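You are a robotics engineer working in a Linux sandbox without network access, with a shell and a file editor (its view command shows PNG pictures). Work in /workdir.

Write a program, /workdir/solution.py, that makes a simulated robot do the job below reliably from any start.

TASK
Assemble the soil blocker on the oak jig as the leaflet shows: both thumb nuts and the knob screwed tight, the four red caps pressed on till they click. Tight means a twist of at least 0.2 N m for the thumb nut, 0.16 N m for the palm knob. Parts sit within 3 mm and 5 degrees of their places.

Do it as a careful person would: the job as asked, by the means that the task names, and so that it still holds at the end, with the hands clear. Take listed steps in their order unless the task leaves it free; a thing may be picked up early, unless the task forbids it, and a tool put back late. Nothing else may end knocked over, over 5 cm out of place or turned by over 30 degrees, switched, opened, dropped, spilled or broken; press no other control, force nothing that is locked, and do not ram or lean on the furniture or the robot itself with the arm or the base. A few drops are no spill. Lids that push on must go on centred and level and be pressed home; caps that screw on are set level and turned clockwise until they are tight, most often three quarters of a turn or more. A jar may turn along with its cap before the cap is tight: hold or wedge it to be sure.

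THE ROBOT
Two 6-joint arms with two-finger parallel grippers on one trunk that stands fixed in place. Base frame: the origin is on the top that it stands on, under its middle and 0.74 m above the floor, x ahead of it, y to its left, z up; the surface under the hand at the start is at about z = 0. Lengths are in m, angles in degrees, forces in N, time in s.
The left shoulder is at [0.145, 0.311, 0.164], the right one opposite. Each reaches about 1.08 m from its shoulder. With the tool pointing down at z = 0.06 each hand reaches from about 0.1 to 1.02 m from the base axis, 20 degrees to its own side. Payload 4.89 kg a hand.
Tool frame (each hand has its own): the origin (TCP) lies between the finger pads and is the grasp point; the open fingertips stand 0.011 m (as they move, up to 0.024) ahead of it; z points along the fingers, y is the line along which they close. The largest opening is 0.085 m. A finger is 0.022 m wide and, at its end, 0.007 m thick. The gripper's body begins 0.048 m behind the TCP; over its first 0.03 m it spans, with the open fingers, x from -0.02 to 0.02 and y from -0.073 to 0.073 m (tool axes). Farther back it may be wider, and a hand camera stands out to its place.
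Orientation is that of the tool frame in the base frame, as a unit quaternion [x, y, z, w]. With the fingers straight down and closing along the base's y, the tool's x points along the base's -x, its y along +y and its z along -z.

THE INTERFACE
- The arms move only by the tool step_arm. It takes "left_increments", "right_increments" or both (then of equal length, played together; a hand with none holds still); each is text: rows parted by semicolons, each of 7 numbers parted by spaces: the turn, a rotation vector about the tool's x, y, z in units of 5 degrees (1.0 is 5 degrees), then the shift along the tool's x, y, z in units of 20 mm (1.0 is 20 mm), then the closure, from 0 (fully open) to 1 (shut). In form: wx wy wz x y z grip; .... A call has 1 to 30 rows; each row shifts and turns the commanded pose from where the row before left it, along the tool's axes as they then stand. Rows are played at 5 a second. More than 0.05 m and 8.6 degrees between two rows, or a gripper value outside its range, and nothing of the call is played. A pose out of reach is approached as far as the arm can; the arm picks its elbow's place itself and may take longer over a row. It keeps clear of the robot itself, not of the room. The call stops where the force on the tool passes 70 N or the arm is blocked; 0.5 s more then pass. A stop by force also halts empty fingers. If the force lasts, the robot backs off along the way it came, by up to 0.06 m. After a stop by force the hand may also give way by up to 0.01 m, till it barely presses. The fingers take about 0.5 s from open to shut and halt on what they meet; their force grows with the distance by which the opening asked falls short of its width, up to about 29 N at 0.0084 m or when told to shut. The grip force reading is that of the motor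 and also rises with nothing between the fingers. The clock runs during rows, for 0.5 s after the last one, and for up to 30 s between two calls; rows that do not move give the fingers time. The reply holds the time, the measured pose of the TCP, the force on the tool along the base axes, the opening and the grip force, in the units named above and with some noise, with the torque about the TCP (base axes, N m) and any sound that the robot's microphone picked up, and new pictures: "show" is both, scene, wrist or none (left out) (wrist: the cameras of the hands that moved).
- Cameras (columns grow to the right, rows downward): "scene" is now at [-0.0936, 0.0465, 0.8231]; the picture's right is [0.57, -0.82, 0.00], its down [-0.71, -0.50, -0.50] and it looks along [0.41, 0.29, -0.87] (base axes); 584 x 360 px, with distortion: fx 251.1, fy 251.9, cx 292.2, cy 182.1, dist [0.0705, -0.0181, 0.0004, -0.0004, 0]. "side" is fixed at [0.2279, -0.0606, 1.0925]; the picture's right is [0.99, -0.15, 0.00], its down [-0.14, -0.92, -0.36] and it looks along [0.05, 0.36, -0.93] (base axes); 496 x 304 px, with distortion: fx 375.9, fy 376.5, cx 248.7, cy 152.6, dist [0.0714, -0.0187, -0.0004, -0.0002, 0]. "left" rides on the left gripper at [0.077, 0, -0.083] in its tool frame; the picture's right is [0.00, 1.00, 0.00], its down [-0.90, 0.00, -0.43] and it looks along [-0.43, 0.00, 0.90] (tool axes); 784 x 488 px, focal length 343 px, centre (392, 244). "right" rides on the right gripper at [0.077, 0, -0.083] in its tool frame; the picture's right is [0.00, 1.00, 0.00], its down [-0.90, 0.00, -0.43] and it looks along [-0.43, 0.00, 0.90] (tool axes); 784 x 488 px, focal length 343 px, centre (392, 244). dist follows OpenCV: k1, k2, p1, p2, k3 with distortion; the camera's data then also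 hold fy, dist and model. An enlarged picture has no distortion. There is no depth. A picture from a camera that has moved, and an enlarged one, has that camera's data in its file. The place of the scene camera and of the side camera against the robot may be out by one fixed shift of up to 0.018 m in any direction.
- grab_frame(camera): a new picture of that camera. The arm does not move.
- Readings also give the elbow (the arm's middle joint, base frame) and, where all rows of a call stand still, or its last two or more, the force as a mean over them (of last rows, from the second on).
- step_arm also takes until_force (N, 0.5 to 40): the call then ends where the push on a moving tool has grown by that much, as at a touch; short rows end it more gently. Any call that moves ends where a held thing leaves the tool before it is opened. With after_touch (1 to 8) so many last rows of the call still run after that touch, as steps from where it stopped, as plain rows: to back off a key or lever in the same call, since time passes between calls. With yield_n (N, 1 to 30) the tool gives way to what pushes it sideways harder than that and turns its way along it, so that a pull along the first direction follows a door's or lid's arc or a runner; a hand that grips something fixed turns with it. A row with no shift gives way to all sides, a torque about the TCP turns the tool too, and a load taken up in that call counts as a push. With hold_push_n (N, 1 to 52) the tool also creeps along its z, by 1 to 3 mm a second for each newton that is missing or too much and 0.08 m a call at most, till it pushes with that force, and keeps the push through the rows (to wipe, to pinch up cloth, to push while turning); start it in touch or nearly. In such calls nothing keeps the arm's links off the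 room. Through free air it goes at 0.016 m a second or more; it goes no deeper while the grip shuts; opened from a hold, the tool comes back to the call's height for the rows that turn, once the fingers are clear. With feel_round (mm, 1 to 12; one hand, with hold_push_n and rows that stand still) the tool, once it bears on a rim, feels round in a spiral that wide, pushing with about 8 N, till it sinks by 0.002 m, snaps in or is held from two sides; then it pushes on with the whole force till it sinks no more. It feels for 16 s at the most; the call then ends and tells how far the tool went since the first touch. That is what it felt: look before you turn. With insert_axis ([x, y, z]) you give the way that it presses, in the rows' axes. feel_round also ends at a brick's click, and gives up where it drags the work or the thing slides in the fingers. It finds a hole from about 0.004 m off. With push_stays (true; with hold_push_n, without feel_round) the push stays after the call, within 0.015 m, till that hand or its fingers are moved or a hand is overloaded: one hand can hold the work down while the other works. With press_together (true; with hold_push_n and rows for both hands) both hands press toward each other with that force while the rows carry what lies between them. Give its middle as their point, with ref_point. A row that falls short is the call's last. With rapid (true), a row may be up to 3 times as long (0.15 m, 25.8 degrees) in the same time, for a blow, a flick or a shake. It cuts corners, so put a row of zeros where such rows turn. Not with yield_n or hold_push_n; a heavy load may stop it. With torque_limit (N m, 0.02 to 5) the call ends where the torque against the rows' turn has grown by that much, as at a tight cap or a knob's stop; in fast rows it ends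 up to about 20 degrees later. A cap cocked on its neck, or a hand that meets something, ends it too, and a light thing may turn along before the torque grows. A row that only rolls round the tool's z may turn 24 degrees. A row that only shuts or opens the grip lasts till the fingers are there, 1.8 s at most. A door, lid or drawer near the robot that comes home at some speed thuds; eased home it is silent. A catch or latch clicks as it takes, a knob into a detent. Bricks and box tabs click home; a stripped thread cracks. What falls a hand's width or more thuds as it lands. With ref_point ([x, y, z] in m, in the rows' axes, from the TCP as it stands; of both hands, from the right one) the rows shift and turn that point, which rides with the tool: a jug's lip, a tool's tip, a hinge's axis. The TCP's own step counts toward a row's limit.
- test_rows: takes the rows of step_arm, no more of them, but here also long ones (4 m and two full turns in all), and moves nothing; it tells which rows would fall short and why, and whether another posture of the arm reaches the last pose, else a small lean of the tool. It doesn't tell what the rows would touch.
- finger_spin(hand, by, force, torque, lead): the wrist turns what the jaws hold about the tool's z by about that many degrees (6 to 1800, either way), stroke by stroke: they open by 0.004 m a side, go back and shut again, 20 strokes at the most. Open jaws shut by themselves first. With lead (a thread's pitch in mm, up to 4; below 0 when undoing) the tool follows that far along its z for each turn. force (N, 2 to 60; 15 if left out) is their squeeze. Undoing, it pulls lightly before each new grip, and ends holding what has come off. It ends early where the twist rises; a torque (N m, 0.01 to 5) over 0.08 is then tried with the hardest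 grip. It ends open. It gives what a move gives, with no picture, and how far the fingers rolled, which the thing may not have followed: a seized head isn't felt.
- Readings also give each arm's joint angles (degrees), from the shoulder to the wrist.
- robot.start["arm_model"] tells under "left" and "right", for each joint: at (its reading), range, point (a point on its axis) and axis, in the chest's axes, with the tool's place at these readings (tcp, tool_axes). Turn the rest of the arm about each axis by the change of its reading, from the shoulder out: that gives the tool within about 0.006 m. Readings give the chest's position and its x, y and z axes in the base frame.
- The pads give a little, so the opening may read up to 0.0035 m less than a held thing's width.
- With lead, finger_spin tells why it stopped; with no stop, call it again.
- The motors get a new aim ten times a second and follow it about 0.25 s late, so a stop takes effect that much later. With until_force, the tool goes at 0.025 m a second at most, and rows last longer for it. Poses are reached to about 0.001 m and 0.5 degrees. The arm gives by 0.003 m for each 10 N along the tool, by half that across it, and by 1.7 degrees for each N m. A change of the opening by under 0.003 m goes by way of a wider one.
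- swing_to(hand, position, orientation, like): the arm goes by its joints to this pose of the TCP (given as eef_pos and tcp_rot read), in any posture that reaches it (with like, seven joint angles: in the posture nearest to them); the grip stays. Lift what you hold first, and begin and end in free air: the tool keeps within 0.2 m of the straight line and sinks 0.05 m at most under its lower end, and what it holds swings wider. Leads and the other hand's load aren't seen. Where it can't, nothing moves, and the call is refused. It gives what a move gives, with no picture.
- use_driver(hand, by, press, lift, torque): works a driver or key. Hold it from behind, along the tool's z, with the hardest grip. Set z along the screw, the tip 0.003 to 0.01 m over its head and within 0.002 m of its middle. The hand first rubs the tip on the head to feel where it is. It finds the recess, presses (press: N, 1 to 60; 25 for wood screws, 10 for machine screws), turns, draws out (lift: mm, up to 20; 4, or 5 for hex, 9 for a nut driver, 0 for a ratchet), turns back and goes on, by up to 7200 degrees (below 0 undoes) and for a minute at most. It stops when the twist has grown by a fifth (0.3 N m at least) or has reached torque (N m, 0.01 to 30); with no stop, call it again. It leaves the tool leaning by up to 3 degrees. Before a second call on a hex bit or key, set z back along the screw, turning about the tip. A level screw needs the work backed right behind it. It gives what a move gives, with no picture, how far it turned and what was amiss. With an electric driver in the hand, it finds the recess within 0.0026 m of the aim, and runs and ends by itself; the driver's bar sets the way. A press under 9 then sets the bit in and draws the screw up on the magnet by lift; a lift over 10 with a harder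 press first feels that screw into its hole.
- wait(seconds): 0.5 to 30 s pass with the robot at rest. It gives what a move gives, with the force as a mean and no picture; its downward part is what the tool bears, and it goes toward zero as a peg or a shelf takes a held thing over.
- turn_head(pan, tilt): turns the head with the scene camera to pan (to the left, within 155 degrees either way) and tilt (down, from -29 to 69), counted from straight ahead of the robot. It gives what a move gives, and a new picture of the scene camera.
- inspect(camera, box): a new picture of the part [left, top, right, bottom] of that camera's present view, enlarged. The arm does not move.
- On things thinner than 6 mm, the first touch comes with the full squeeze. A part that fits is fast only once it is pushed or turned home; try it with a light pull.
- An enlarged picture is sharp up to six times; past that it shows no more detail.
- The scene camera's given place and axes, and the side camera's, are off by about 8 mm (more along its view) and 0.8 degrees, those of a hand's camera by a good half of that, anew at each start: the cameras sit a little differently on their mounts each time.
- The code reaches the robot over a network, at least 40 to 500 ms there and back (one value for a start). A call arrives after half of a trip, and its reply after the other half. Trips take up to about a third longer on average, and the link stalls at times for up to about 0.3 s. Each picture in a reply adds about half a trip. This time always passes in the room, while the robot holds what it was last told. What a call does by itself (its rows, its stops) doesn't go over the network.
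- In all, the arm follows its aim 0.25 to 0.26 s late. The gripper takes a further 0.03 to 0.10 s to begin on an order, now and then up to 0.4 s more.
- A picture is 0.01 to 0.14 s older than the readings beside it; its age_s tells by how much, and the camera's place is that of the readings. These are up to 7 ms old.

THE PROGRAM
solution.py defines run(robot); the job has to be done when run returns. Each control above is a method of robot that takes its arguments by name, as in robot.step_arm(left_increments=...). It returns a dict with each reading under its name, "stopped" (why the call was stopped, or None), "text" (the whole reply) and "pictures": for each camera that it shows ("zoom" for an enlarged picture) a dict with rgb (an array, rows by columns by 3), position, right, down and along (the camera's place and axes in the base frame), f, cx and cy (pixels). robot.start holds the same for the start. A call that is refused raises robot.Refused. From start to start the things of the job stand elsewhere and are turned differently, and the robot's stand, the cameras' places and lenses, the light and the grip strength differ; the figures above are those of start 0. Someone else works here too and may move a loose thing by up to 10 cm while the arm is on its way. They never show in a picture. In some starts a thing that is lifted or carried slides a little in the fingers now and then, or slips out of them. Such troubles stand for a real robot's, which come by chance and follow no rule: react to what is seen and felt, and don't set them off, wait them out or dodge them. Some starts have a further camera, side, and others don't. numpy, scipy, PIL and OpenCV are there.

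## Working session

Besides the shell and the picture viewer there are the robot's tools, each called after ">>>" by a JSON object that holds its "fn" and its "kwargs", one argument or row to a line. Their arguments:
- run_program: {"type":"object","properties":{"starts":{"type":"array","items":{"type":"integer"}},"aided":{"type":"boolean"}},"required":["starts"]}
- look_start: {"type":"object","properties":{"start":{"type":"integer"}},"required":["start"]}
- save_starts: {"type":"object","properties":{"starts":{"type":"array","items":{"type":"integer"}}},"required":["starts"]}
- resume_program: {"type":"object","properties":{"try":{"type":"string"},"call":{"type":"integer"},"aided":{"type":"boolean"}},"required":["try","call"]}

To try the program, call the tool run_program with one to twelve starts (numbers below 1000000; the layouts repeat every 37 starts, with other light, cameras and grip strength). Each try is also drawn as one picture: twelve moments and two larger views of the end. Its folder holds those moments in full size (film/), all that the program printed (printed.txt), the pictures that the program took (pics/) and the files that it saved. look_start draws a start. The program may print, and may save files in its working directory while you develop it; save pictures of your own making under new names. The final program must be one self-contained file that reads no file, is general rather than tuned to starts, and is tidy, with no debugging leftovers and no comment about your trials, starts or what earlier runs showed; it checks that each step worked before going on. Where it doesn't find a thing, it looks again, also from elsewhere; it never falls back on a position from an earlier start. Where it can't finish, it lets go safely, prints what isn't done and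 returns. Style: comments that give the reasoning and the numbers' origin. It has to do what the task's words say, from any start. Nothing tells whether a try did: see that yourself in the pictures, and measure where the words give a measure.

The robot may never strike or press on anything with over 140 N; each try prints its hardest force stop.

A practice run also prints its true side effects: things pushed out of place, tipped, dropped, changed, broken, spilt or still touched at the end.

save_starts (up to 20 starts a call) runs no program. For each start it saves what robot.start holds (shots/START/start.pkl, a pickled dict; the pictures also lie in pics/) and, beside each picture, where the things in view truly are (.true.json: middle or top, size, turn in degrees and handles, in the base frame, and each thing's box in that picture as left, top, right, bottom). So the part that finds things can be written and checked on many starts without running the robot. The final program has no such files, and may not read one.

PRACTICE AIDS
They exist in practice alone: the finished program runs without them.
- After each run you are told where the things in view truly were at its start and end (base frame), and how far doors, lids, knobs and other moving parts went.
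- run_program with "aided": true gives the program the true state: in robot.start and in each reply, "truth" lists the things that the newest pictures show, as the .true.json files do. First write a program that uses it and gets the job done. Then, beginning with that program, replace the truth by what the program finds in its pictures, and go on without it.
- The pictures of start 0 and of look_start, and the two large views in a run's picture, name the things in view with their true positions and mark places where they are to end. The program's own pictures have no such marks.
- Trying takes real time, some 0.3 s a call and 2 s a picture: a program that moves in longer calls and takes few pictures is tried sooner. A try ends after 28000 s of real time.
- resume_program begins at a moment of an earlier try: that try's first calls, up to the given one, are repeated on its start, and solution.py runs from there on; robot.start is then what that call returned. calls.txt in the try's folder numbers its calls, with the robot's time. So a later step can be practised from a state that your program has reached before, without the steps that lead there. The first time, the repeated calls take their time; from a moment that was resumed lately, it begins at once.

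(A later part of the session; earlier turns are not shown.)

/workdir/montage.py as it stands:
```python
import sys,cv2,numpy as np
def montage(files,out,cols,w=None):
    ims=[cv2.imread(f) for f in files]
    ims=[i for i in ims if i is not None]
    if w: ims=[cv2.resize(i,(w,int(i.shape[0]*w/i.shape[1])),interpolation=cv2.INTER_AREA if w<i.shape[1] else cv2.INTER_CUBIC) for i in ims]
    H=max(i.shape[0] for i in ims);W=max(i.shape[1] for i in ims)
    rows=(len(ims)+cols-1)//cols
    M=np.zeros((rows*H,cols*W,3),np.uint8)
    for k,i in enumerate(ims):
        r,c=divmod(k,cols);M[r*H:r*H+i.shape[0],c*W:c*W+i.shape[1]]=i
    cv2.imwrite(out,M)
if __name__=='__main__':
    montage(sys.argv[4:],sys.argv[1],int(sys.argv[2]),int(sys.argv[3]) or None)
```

View /workdir/v/m1.png

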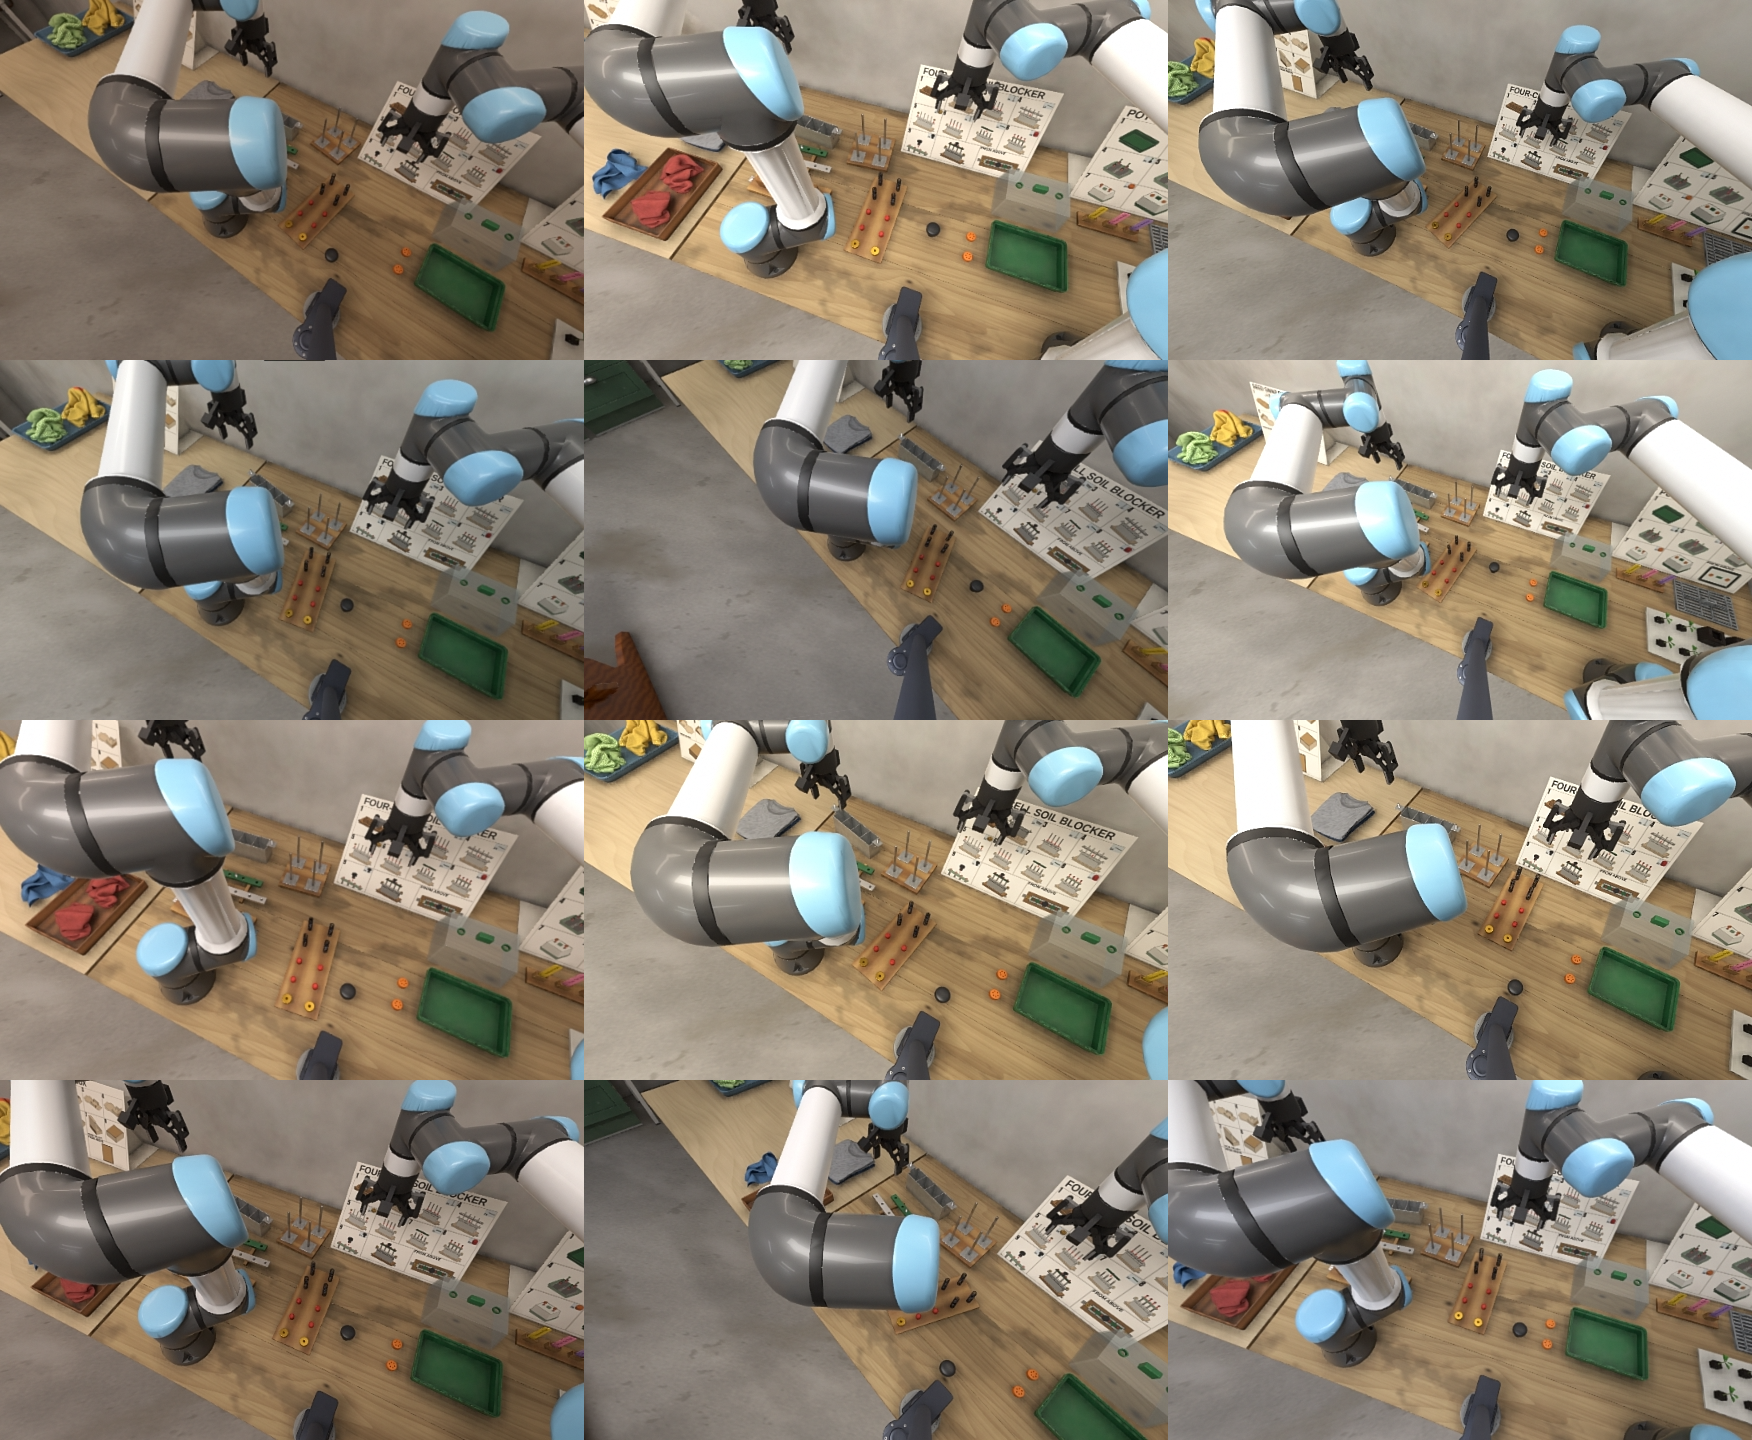

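View /workdir/v/m2.png

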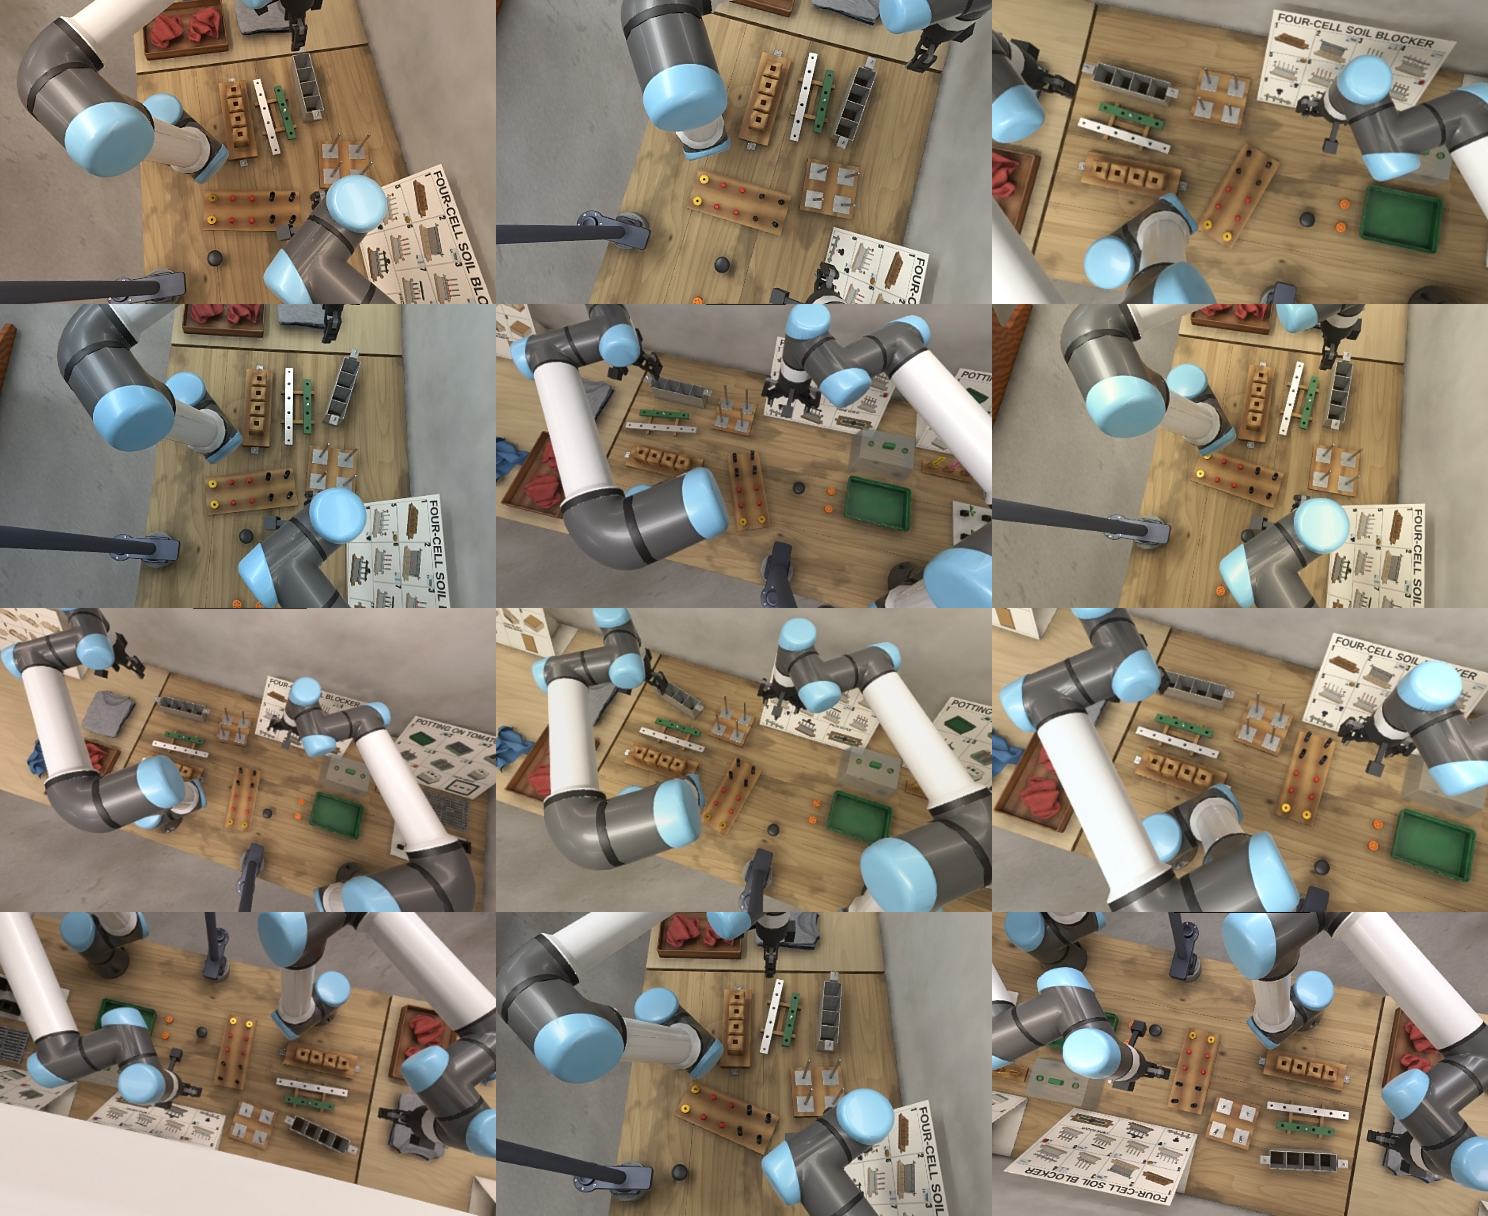

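View /workdir/v/m3.png

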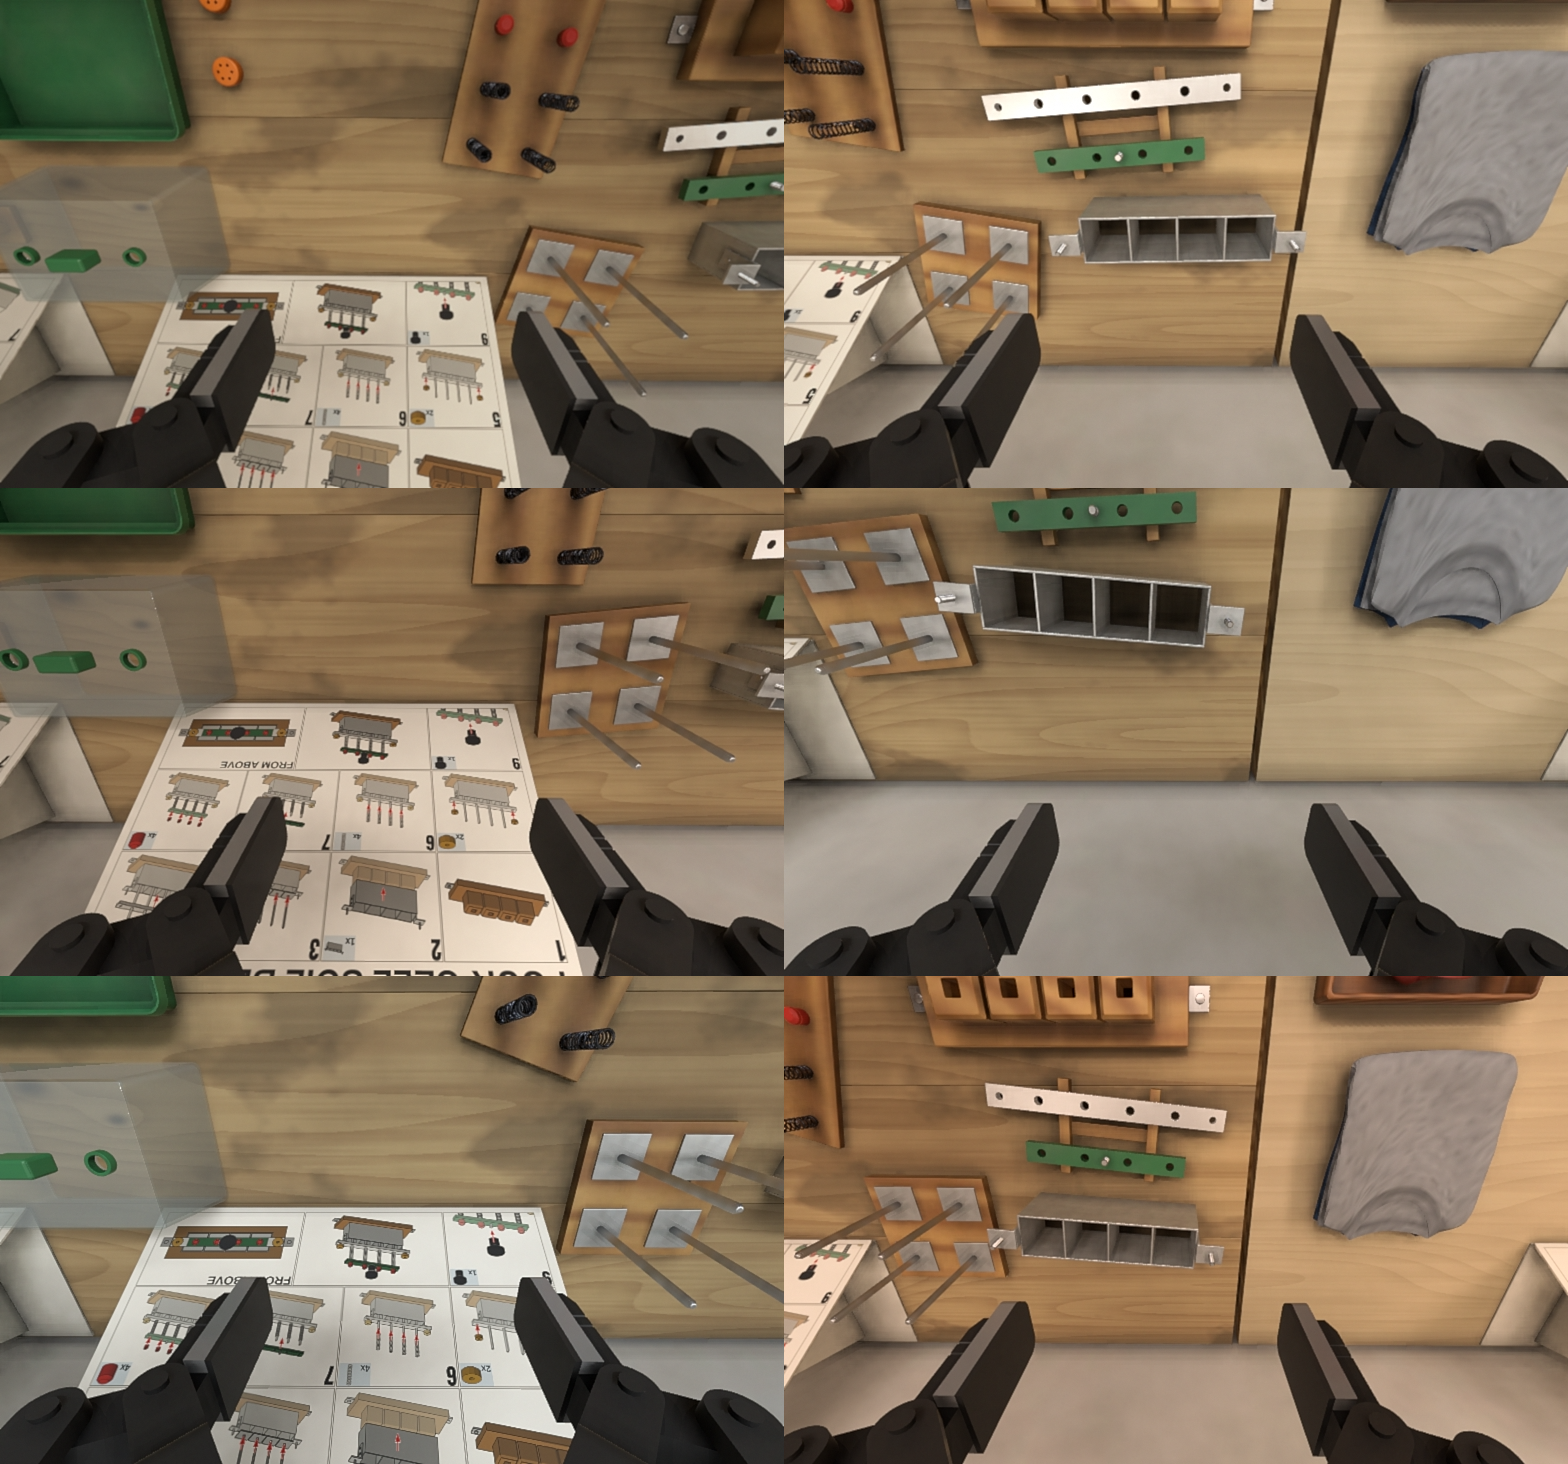

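```bash
cd /workdir; cat > lib0.py <<'E'
import numpy as np, cv2, json, pickle
from scipy.spatial.transform import Rotation as Rot

def down(yaw, pitch=0.0):
    """tool pointing down; yaw 0: tool x = -X"""
    return Rot.from_euler('z', yaw, degrees=True) * Rot.from_quat([0,1,0,0]) * Rot.from_euler('y', pitch, degrees=True)

class Arm:
    def __init__(s, robot, side):
        s.robot, s.side = robot, side
        s.take(robot.start); s.grip = 0.0
    def take(s, r):
        s.r = r
        s.p = np.array(r[s.side+'_eef_pos']); s.R = Rot.from_quat(r[s.side+'_tcp_rot'])
        s.f = np.array(r[s.side+'_contact_force']); s.w = r[s.side+'_width']
        return r
    def rows(s, p, R, step=0.04, turn=8.0, grip=None, n=None):
        p = np.array(p, float)
        rv = (s.R.inv()*R).as_rotvec()
        n = n or max(1, int(np.ceil(max(np.linalg.norm(p-s.p)/step, np.degrees(np.linalg.norm(rv))/turn))))
        out=[]; Rk = s.R
        g = s.grip if grip is None else grip
        for k in range(n):
            d = Rk.inv().apply((p-s.p)/n)
            out.append(list(np.degrees(rv)/n/5)+list(d/0.02)+[g])
            Rk = Rk*Rot.from_rotvec(rv/n)
        s.grip=g
        return out
    def play(s, rows, **kw):
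        for i in range(0,len(rows),30):
            t = '; '.join(' '.join('%.5f'%v for v in r) for r in rows[i:i+30])
            s.take(s.robot.step_arm(**{s.side+'_increments':t}, **kw))
            if s.r['stopped']: break
        return s.r
    def go(s, p, R=None, step=0.04, turn=8.0, grip=None, n=None, **kw):
        R = R or s.R
        r = s.play(s.rows(p,R,step,turn,grip,n), **kw)
        print(s.side,'go',np.round(p,4),'err mm',np.round((s.p-p)*1000,1),'deg',np.round(np.degrees((R.inv()*s.R).as_rotvec()),2),'f',s.f,'w',s.w,r['stopped'], r[s.side+'_joint angles'])
        return r
E
cat lib0.py > solution.py; cat >> solution.py <<'E'
def run(robot):
    L=Arm(robot,'left'); R=Arm(robot,'right')
    print(json.dumps(robot.start.get('truth')))
    print(robot.start.keys())
    R.go([0.42,-0.05,0.33],down(0,20))
    print(R.r['text'])
    robot.grab_frame(camera='right')
    r=robot.turn_head(pan=-5,tilt=42)
    print(r['text'])
    R.go([0.35,-0.35,0.35],down(0,0))
    r=robot.grab_frame(camera='scene')
    r=robot.inspect(camera='scene',box=[190,100,400,260])
    print(r['text'], r['pictures']['zoom'].keys(), r['pictures']['zoom']['rgb'].shape)
    L.go([0.42,0.45,0.30],down(0,0)); robot.grab_frame(camera='left')
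    L.go([0.32,0.45,0.30],down(0,0)); robot.grab_frame(camera='left')
    L.go([0.32,0.45,0.15],down(0,0)); robot.grab_frame(camera='left')
    L.go([0.32,0.45,0.30],down(0,0))
    R.go([0.30,0.1,0.30],down(0,0)); robot.grab_frame(camera='right')
    R.go([0.30,0.17,0.15],down(0,0)); robot.grab_frame(camera='right')
    R.go([0.20,0.1,0.15],down(0,0)); robot.grab_frame(camera='right')
E
```

```text
(no output)
```

>>> {"fn": "run_program", "kwargs": {
  "starts": [0],
  "aided": true
}}

```text
start 0: the program ran to its end; ended at 22 s after 19 calls; force stops 0; side effects: none; picture: runs/002_start0/film.png
truly, at the start (base frame, m): four-cell mould middle [0.494, 0.533, 0.053], turned -89.0 degrees; guide bar middle [0.354, 0.464, 0.019], turned -85.0 degrees; press bar middle [0.414, 0.468, 0.025], turned -85.0 degrees; ejector middle [0.529, 0.319, 0.077], turned -100.0 degrees; spring middle [0.328, 0.198, 0.041], turned 81.0 degrees; ejector middle [0.608, 0.305, 0.077], turned -100.0 degrees; spring middle [0.318, 0.135, 0.041], turned 81.0 degrees; ejector middle [0.515, 0.24, 0.077], turned -100.0 degrees; spring middle [0.384, 0.189, 0.041], turned 81.0 degrees; ejector middle [0.594, 0.226, 0.077], turned -100.0 degrees; spring middle [0.374, 0.126, 0.041], turned 81.0 degrees; push cap middle [0.215, 0.216, 0.016], turned 81.0 degrees; push cap middle [0.205, 0.152, 0.016], turned 81.0 degrees; push cap middle [0.271, 0.207, 0.016], turned 81.0 degrees; push cap middle [0.261, 0.143, 0.016], turned 81.0 degrees; thumb nut middle [0.159, 0.224, 0.015], turned 81.0 degrees
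truly, at the end (base frame, m): four-cell mould middle [0.494, 0.533, 0.053], turned -89.0 degrees; guide bar middle [0.354, 0.464, 0.019], turned -85.0 degrees; press bar middle [0.414, 0.468, 0.025], turned -85.0 degrees; ejector middle [0.529, 0.319, 0.077], turned -100.0 degrees; spring middle [0.328, 0.198, 0.041], turned 81.0 degrees; ejector middle [0.608, 0.305, 0.077], turned -100.0 degrees; spring middle [0.318, 0.135, 0.041], turned 81.0 degrees; ejector middle [0.515, 0.24, 0.077], turned -100.0 degrees; spring middle [0.384, 0.189, 0.041], turned 81.0 degrees; ejector middle [0.594, 0.226, 0.077], turned -100.0 degrees; spring middle [0.374, 0.126, 0.041], turned 81.0 degrees; push cap middle [0.215, 0.216, 0.016], turned 81.0 degrees; push cap middle [0.205, 0.152, 0.016], turned 81.0 degrees; push cap middle [0.271, 0.207, 0.016], turned 81.0 degrees; push cap middle [0.261, 0.143, 0.016], turned 81.0 degrees; thumb nut middle [0.159, 0.224, 0.015], turned 81.0 degrees
rot: [0.0, 0.985, 0.003, -0.173]
right_contact_force: [0.0, -0.1, 0.0]
right_moment: [0.02, 0.02, -0.01]
right_width: 0.0854
right_grasp_force: 0.1
right_joint angles: [26.3, 9.9, 0.0, 79.1, 71.2, 81.1, 24.9]
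right_elbow: [0.1196, -0.382, 0.5806]
right joints allow a turn about the tool's z of: [150.0, -200.0]
chest position: [-0.0, -0.0001, 0.164]
chest axes: [[1.0, 0.0, 0.0], [0.0, 1.0, 0.0], [0.0, 0.0, 1.0]]
head pan, tilt: [35.0, 59.9]
time: 3.6
left_eef_pos: [0.4174, 0.5284, 0.331]
left_tcp_rot: [0.0, 1.0, 0.0, 0.0]
left_contact_force: [-0.6, -0.4, 0.2]
left_moment: [0.01, 0.02, 0.0]
left_width: 0.085
left_grasp_force: 0.0
left_joint angles: [-37.9, -19.7, 0.0, 108.4, 88.7, 90.0, -37.9]
left_elbow: [-0.0498, 0.3233, 0.5656]
right_eef_pos: [0.4199, -0.0502, 0.3315]
right_tcp_rot: [-0.001, 0.985, 0.002, -0.173]
right_contact_force: [-0.1, -0.2, 0.5]
right_moment: [0.0, -0.02, 0.0]
right_width: 0.0854
right_grasp_force: 0.1
right_joint angles: [26.4, 9.9, 0.0, 79.1, 71.1, 81.1, 24.9]
right_elbow: [0.1196, -0.382, 0.5806]
chest position: [-0.0, -0.0001, 0.164]
chest axes: [[1.0, 0.0, 0.0], [0.0, 1.0, 0.0], [0.0, 0.0, 1.0]]
head pan, tilt: [-5.1, 42.1]
right go [ 0.35 -0.35  0.35] err mm [-2.3  1.6 -0.8] deg [ 0.    0.11 -0.34] f [0.4 0.2 0.8] w 0.0854 None [-12.8, -31.4, 0.0, 111.9, 80.4, 90.1, -13.1]
2.27 times; it has an f, cx and cy of its own dict_keys(['position', 'right', 'down', 'along', 'f', 'cx', 'cy', 'age_s', 'rgb']) (359, 584, 3)
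left go [0.42 0.45 0.3 ] err mm [0.3 0.2 0. ] deg [-0.23  0.11  0.  ] f [-0.7  0.4  0.1] w 0.085 None [-26.4, -21.5, 0.0, 114.0, 92.6, 90.2, -26.4]
left go [0.32 0.45 0.3 ] err mm [-2.3  1.1 -1.2] deg [ 0.   -0.23  0.  ] f [ 0.3 -0.6  0.3] w 0.085 None [-38.2, -39.1, 0.0, 122.2, 83.3, 89.8, -38.2]
left go [0.32 0.45 0.15] err mm [ 0.8 -2.5  2. ] deg [0.11 0.11 0.  ] f [-0.5 -0.3  0.2] w 0.085 None [-36.7, -35.8, 0.0, 142.8, 106.8, 90.0, -36.7]
left go [0.32 0.45 0.3 ] err mm [ 0.9  2.5 -0.8] deg [0. 0. 0.] f [-0.2 -0.3  0.5] w 0.085 None [-37.8, -38.2, 0.0, 121.9, 83.6, 90.0, -37.8]
right go [0.3 0.1 0.3] err mm [ 4.9 -1.5 -0.5] deg [0.69 0.11 0.34] f [ 0.3  0.3 -0.2] w 0.0854 None [51.3, 9.6, 0.0, 86.3, 95.3, 90.3, 51.7]
right go [0.3  0.17 0.15] err mm [-0.4  1.1 -1.2] deg [-0.34 -0.11  0.11] f [-0.1  0.5 -0.4] w 0.0854 None [55.8, 23.0, 0.0, 91.8, 115.2, 89.9, 55.8]
right go [0.2  0.1  0.15] err mm [ 0.4 -2.4  1. ] deg [-0.34 -0.34  0.  ] f [-0.6  0.4 -0.8] w 0.0854 None [60.4, 10.1, 0.0, 108.9, 119.4, 90.1, 60.4]
```

```bash
cd /workdir; ls -R runs/002_start0; head -c 1500 runs/002_start0/printed.txt; echo; cat runs/002_start0/calls.txt | cut -c1-200; cd runs/002_start0/pics; python3 ../../../montage.py ../../../v/m1.png 2 0 $(ls *.png)
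```

```text
runs/002_start0:
calls.txt
film
film.png
pics
printed.txt
solution.py

runs/002_start0/film:
00_0s.png
01_0s.png
02_4s.png
03_4s.png
04_6s.png
05_6s.png
06_12s.png
07_12s.png
08_18s.png
09_18s.png
10_22s.png
11_22s.png

runs/002_start0/pics:
000_left.json
000_left.png
000_right.json
000_right.png
000_scene.json
000_scene.png
000_side.json
000_side.png
002_right.json
002_right.png
003_scene.json
003_scene.png
005_scene.json
005_scene.png
006_zoom.json
006_zoom.png
008_left.json
008_left.png
010_left.json
010_left.png
013_left.json
013_left.png
016_right.json
016_right.png
019_right.json
019_right.png
021_right.json
021_right.png
[{"name": "four-cell mould", "centre": [0.494, 0.533, 0.053], "size": [0.268, 0.054, 0.105], "yaw": -89.0, "tilt": 0, "foot_top_z": [0.0, 0.105]}, {"name": "guide bar", "centre": [0.354, 0.464, 0.019], "size": [0.268, 0.024, 0.01], "yaw": -85.0, "tilt": 0, "foot_top_z": [0.014, 0.024]}, {"name": "press bar", "centre": [0.414, 0.468, 0.025], "size": [0.19, 0.024, 0.022], "yaw": -85.0, "tilt": 0, "foot_top_z": [0.014, 0.036]}, {"name": "ejector", "centre": [0.529, 0.319, 0.077], "size": [0.047, 0.047, 0.142], "yaw": -100.0, "tilt": 0, "foot_top_z": [0.006, 0.148]}, {"name": "spring", "centre": [0.328, 0.198, 0.041], "size": [0.015, 0.015, 0.065], "yaw": 81.0, "tilt": 0, "foot_top_z": [0.008, 0.073]}, {"name": "ejector", "centre": [0.608, 0.305, 0.077], "size": [0.047, 0.047, 0.142], "yaw": -100.0, "tilt": 0, "foot_top_z": [0.006, 0.148]}, {"name": "spring", "centre": [0.318, 0.135, 0.041], "size": [0.015, 0.015, 0.065], "yaw": 81.0, "tilt": 0, "foot_top_z": [0.008, 0.073]}, {"name": "ejector", "centre": [0.515, 0.24, 0.077], "size": [0.047, 0.047, 0.142], "yaw": -100.0, "tilt": 0, "foot_top_z": [0.006, 0.148]}, {"name": "spring", "centre":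 [0.384, 0.189, 0.041], "size": [0.015, 0.015, 0.065], "yaw": 81.0, "tilt": 0, "foot_top_z": [0.008, 0.073]}, {"name": "ejector", "centre": [0.594, 0.226, 0.077], "size": [0.047, 0.047, 0.142], "yaw": -100.0, "tilt": 0, "foot_top_z": [0.006, 0.148]}, {"name": "spring", "centre": [0.374, 0.126, 0.041], "size": [0.015, 0.015, 0.065], "yaw": 81.0
1 1.5 s step_arm
2 1.7 s grab_frame
3 3.6 s turn_head
4 6.1 s step_arm
5 6.3 s grab_frame
6 6.7 s inspect
7 8.2 s step_arm
8 8.5 s grab_frame
9 10.0 s step_arm
10 10.3 s grab_frame
11 12.0 s step_arm
12 12.2 s grab_frame
13 13.9 s step_arm
14 17.1 s step_arm
15 17.3 s grab_frame
16 19.2 s step_arm
17 19.5 s grab_frame
18 21.2 s step_arm
19 21.5 s grab_frame
```

View /workdir/v/m1.png

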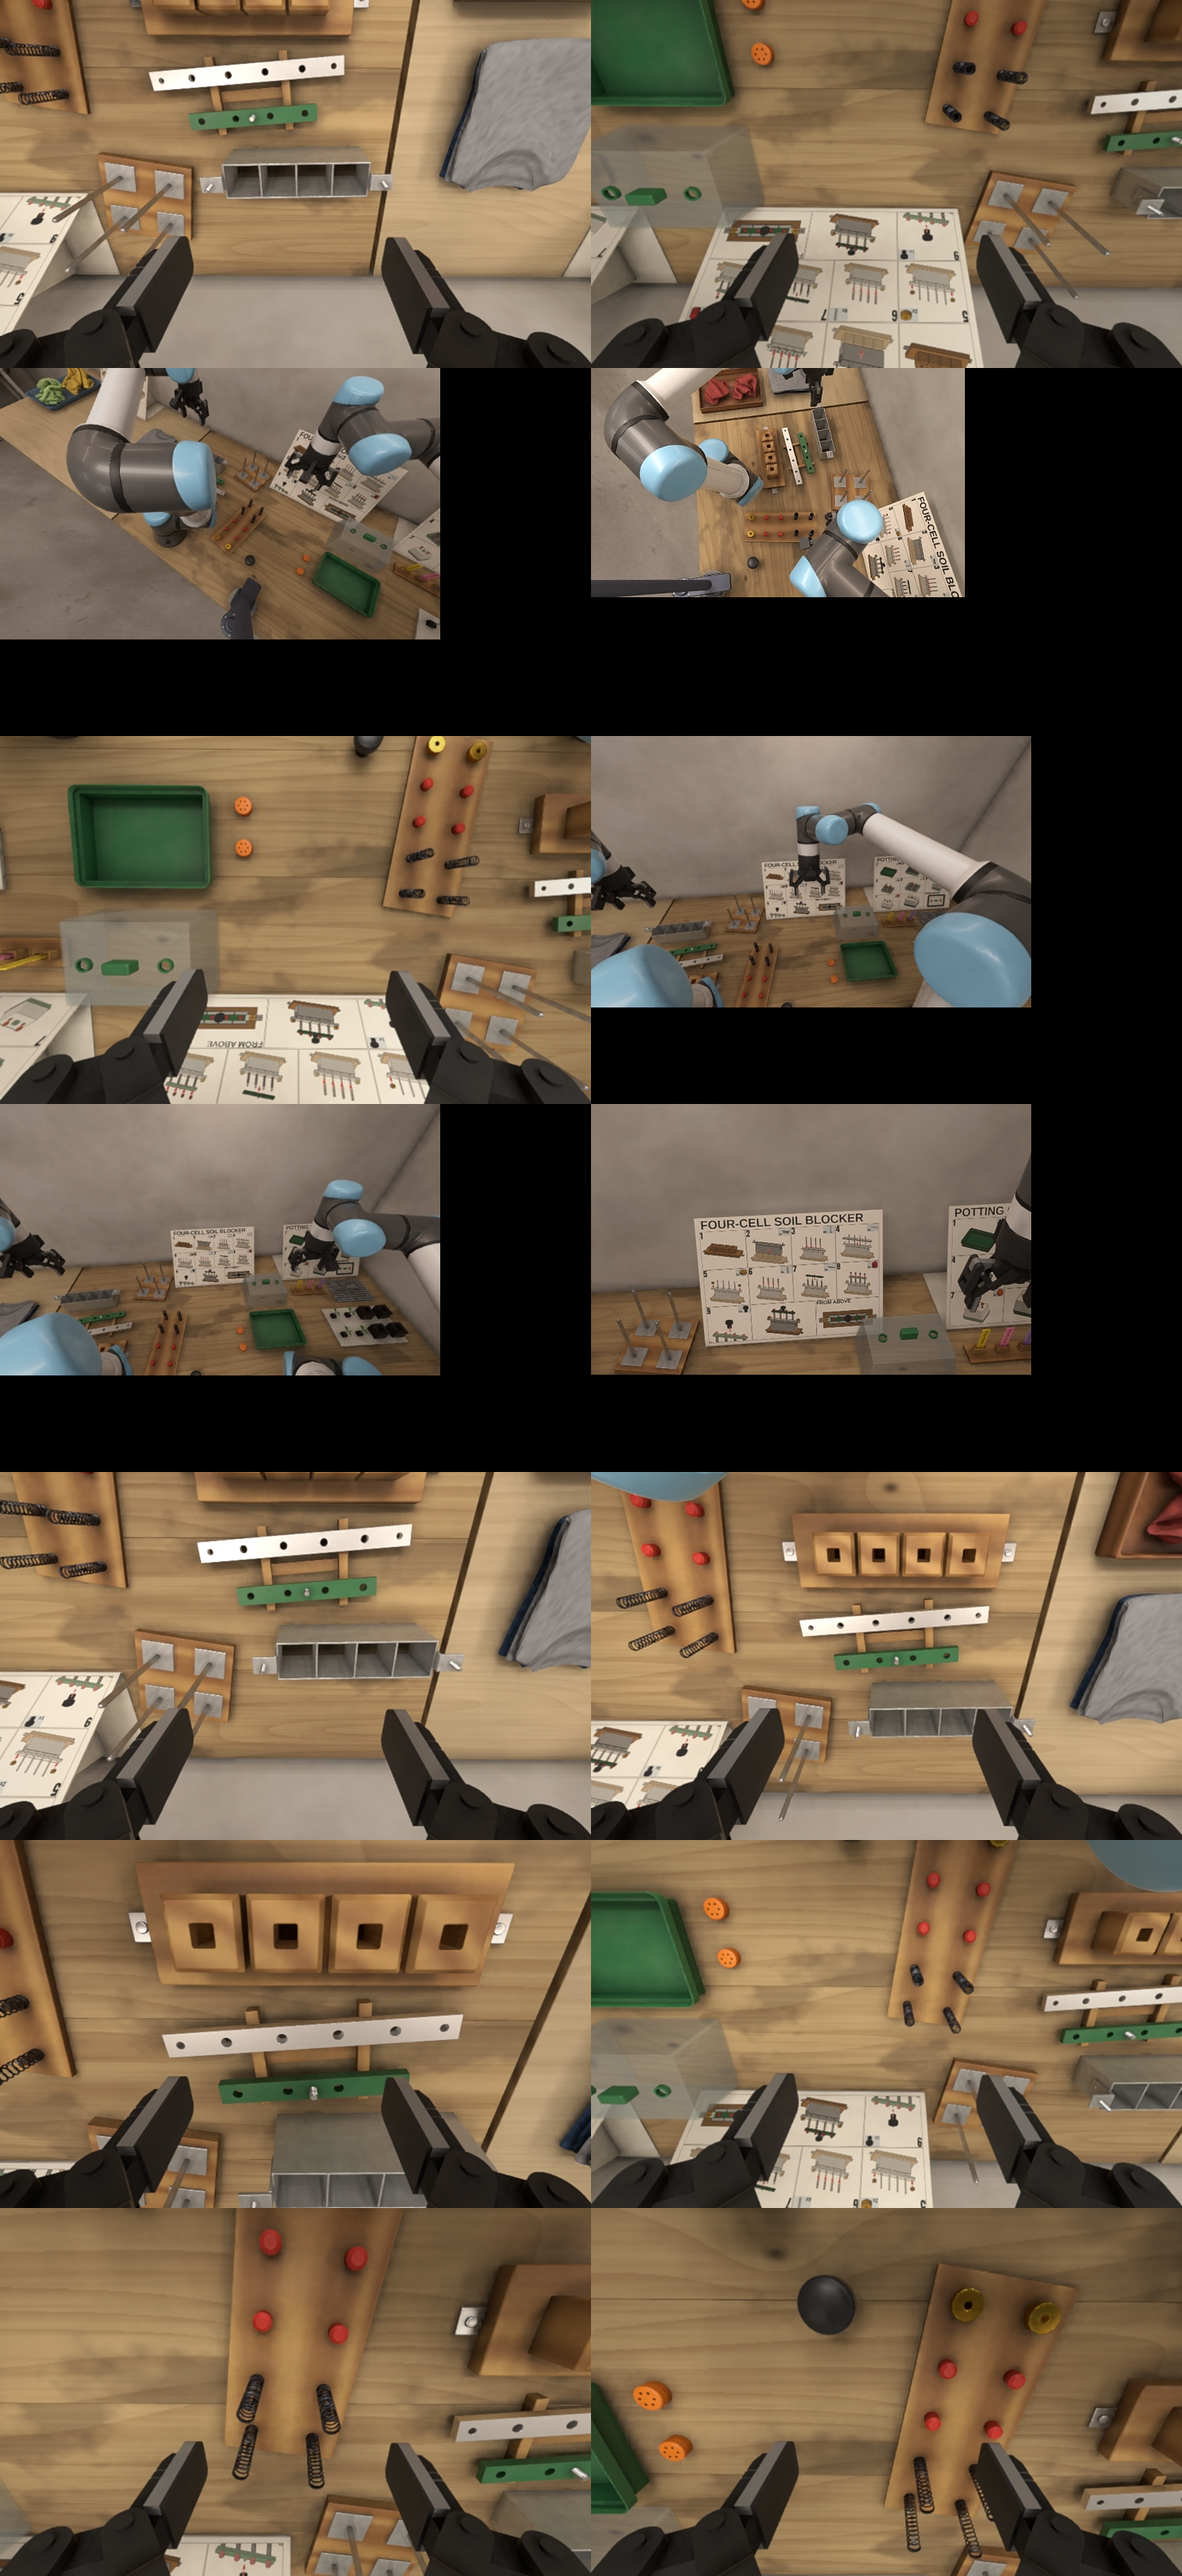

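```bash
cd /workdir; cat lib0.py > solution.py; cat >> solution.py <<'E'
def proj(pic,P):
    d=np.array(P)-pic['position']
    z=d@pic['along']
    return np.array([pic['cx']+pic['f']*(d@pic['right'])/z, pic['cy']+pic['f']*(d@pic['down'])/z])
def run(robot):
    L=Arm(robot,'left'); R=Arm(robot,'right')
    R.go([0.42,0.0,0.36],down(0,-25))
    robot.grab_frame(camera='right')
    for y0 in (0,110,220):
        for x0 in (150,310,470):
            robot.inspect(camera='right',box=[x0,y0,x0+184,y0+115])
    # side views
    R.go([0.25,-0.05,0.25],down(0,0))
    R.go([0.25,0.02,0.10],down(90,-35))
    robot.grab_frame(camera='right')
    R.go([0.17,-0.04,0.05],down(90,-35))
    robot.grab_frame(camera='right')
    R.go([0.17,-0.04,0.25],down(90,-35))
    R.go([0.4,0.2,0.25],down(90,-35))
    robot.grab_frame(camera='right')
E
```

```text
(no output)
```

>>> {"fn": "run_program", "kwargs": {
  "starts": [0],
  "aided": true
}}

```text
start 0: the program ran to its end; ended at 18 s after 19 calls; force stops 0; side effects: none; picture: runs/003_start0/film.png
truly, at the start (base frame, m): four-cell mould middle [0.494, 0.533, 0.053], turned -89.0 degrees; guide bar middle [0.354, 0.464, 0.019], turned -85.0 degrees; press bar middle [0.414, 0.468, 0.025], turned -85.0 degrees; ejector middle [0.529, 0.319, 0.077], turned -100.0 degrees; spring middle [0.328, 0.198, 0.041], turned 81.0 degrees; ejector middle [0.608, 0.305, 0.077], turned -100.0 degrees; spring middle [0.318, 0.135, 0.041], turned 81.0 degrees; ejector middle [0.515, 0.24, 0.077], turned -100.0 degrees; spring middle [0.384, 0.189, 0.041], turned 81.0 degrees; ejector middle [0.594, 0.226, 0.077], turned -100.0 degrees; spring middle [0.374, 0.126, 0.041], turned 81.0 degrees; push cap middle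 [0.215, 0.216, 0.016], turned 81.0 degrees; push cap middle [0.205, 0.152, 0.016], turned 81.0 degrees; push cap middle [0.271, 0.207, 0.016], turned 81.0 degrees; push cap middle [0.261, 0.143, 0.016], turned 81.0 degrees; thumb nut middle [0.159, 0.224, 0.015], turned 81.0 degrees
truly, at the end (base frame, m): four-cell mould middle [0.494, 0.533, 0.053], turned -89.0 degrees; guide bar middle [0.354, 0.464, 0.019], turned -85.0 degrees; press bar middle [0.414, 0.468, 0.025], turned -85.0 degrees; ejector middle [0.529, 0.319, 0.077], turned -100.0 degrees; spring middle [0.328, 0.198, 0.041], turned 81.0 degrees; ejector middle [0.608, 0.305, 0.077], turned -100.0 degrees; spring middle [0.318, 0.135, 0.041], turned 81.0 degrees; ejector middle [0.515, 0.24, 0.077], turned -100.0 degrees; spring middle [0.384, 0.189, 0.041], turned 81.0 degrees; ejector middle [0.594, 0.226, 0.077], turned -100.0 degrees; spring middle [0.374, 0.126, 0.041], turned 81.0 degrees; push cap middle [0.215, 0.216, 0.016], turned 81.0 degrees; push cap middle [0.205, 0.152, 0.016], turned 81.0 degrees; push cap middle [0.271, 0.207, 0.016], turned 81.0 degrees; push cap middle [0.261, 0.143, 0.016], turned 81.0 degrees; thumb nut middle [0.159, 0.224, 0.015], turned 81.0 degrees
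right go [0.42 0.   0.36] err mm [-0.5 -1.   1.8] deg [-0.11  0.18  0.02] f [ 0.1 -0.2 -0.1] w 0.0854 None [42.5, -1.5, 0.0, 97.4, 114.7, 106.4, 39.7]
right go [ 0.25 -0.05  0.25] err mm [ 0.3 -0.3 -1.8] deg [ 0.   -0.34 -0.23] f [ 0.2 -0.3  0.4] w 0.0854 None [44.1, -12.1, 0.0, 115.3, 103.5, 90.2, 43.9]
right go [0.25 0.02 0.1 ] err mm [-0.5  0.  -0.8] deg [-0.08  0.2   0.02] f [ 0.2 -0.1 -0.7] w 0.0854 None [35.8, 3.1, 0.0, 143.7, 168.8, 62.4, -48.8]
right go [ 0.17 -0.04  0.05] err mm [3.4 5.9 3.3] deg [0.23 0.1  0.18] f [-0.2 -0.4 -0.3] w 0.0854 None [36.0, 3.9, 0.0, 159.0, 185.5, 62.5, -48.2]
right go [ 0.17 -0.04  0.25] err mm [ 3.  -2.8 -0.9] deg [-0.31 -0.08  0.1 ] f [ 0.2 -0.1  0.5] w 0.0854 None [33.9, -35.1, 0.0, 139.9, 126.0, 61.3, -50.7]
right go [0.4  0.2  0.25] err mm [-1.2  2.5  0.7] deg [0.18 0.1  0.03] f [ 0.3  0.6 -0.5] w 0.0854 None [41.9, 17.5, 0.0, 97.0, 139.6, 64.9, -42.4]
```

```bash
cd /workdir/runs/003_start0/pics; ls; python3 - <<'E'
import cv2,glob,numpy as np
fs=sorted(glob.glob('*zoom.png'))
ims=[cv2.resize(cv2.imread(f),(560,350),interpolation=cv2.INTER_AREA) for f in fs]
M=np.vstack([np.hstack(ims[i*3:i*3+3]) for i in range(3)])[::-1,::-1]
cv2.imwrite('/workdir/v/m1.png',M)
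E
python3 /workdir/montage.py /workdir/v/m2.png 2 0 $(ls *right.png | tail -4)
```

```text
000_left.json
000_left.png
000_right.json
000_right.png
000_scene.json
000_scene.png
000_side.json
000_side.png
002_right.json
002_right.png
003_zoom.json
003_zoom.png
004_zoom.json
004_zoom.png
005_zoom.json
005_zoom.png
006_zoom.json
006_zoom.png
007_zoom.json
007_zoom.png
008_zoom.json
008_zoom.png
009_zoom.json
009_zoom.png
010_zoom.json
010_zoom.png
011_zoom.json
011_zoom.png
016_right.json
016_right.png
018_right.json
018_right.png
022_right.json
022_right.png
```

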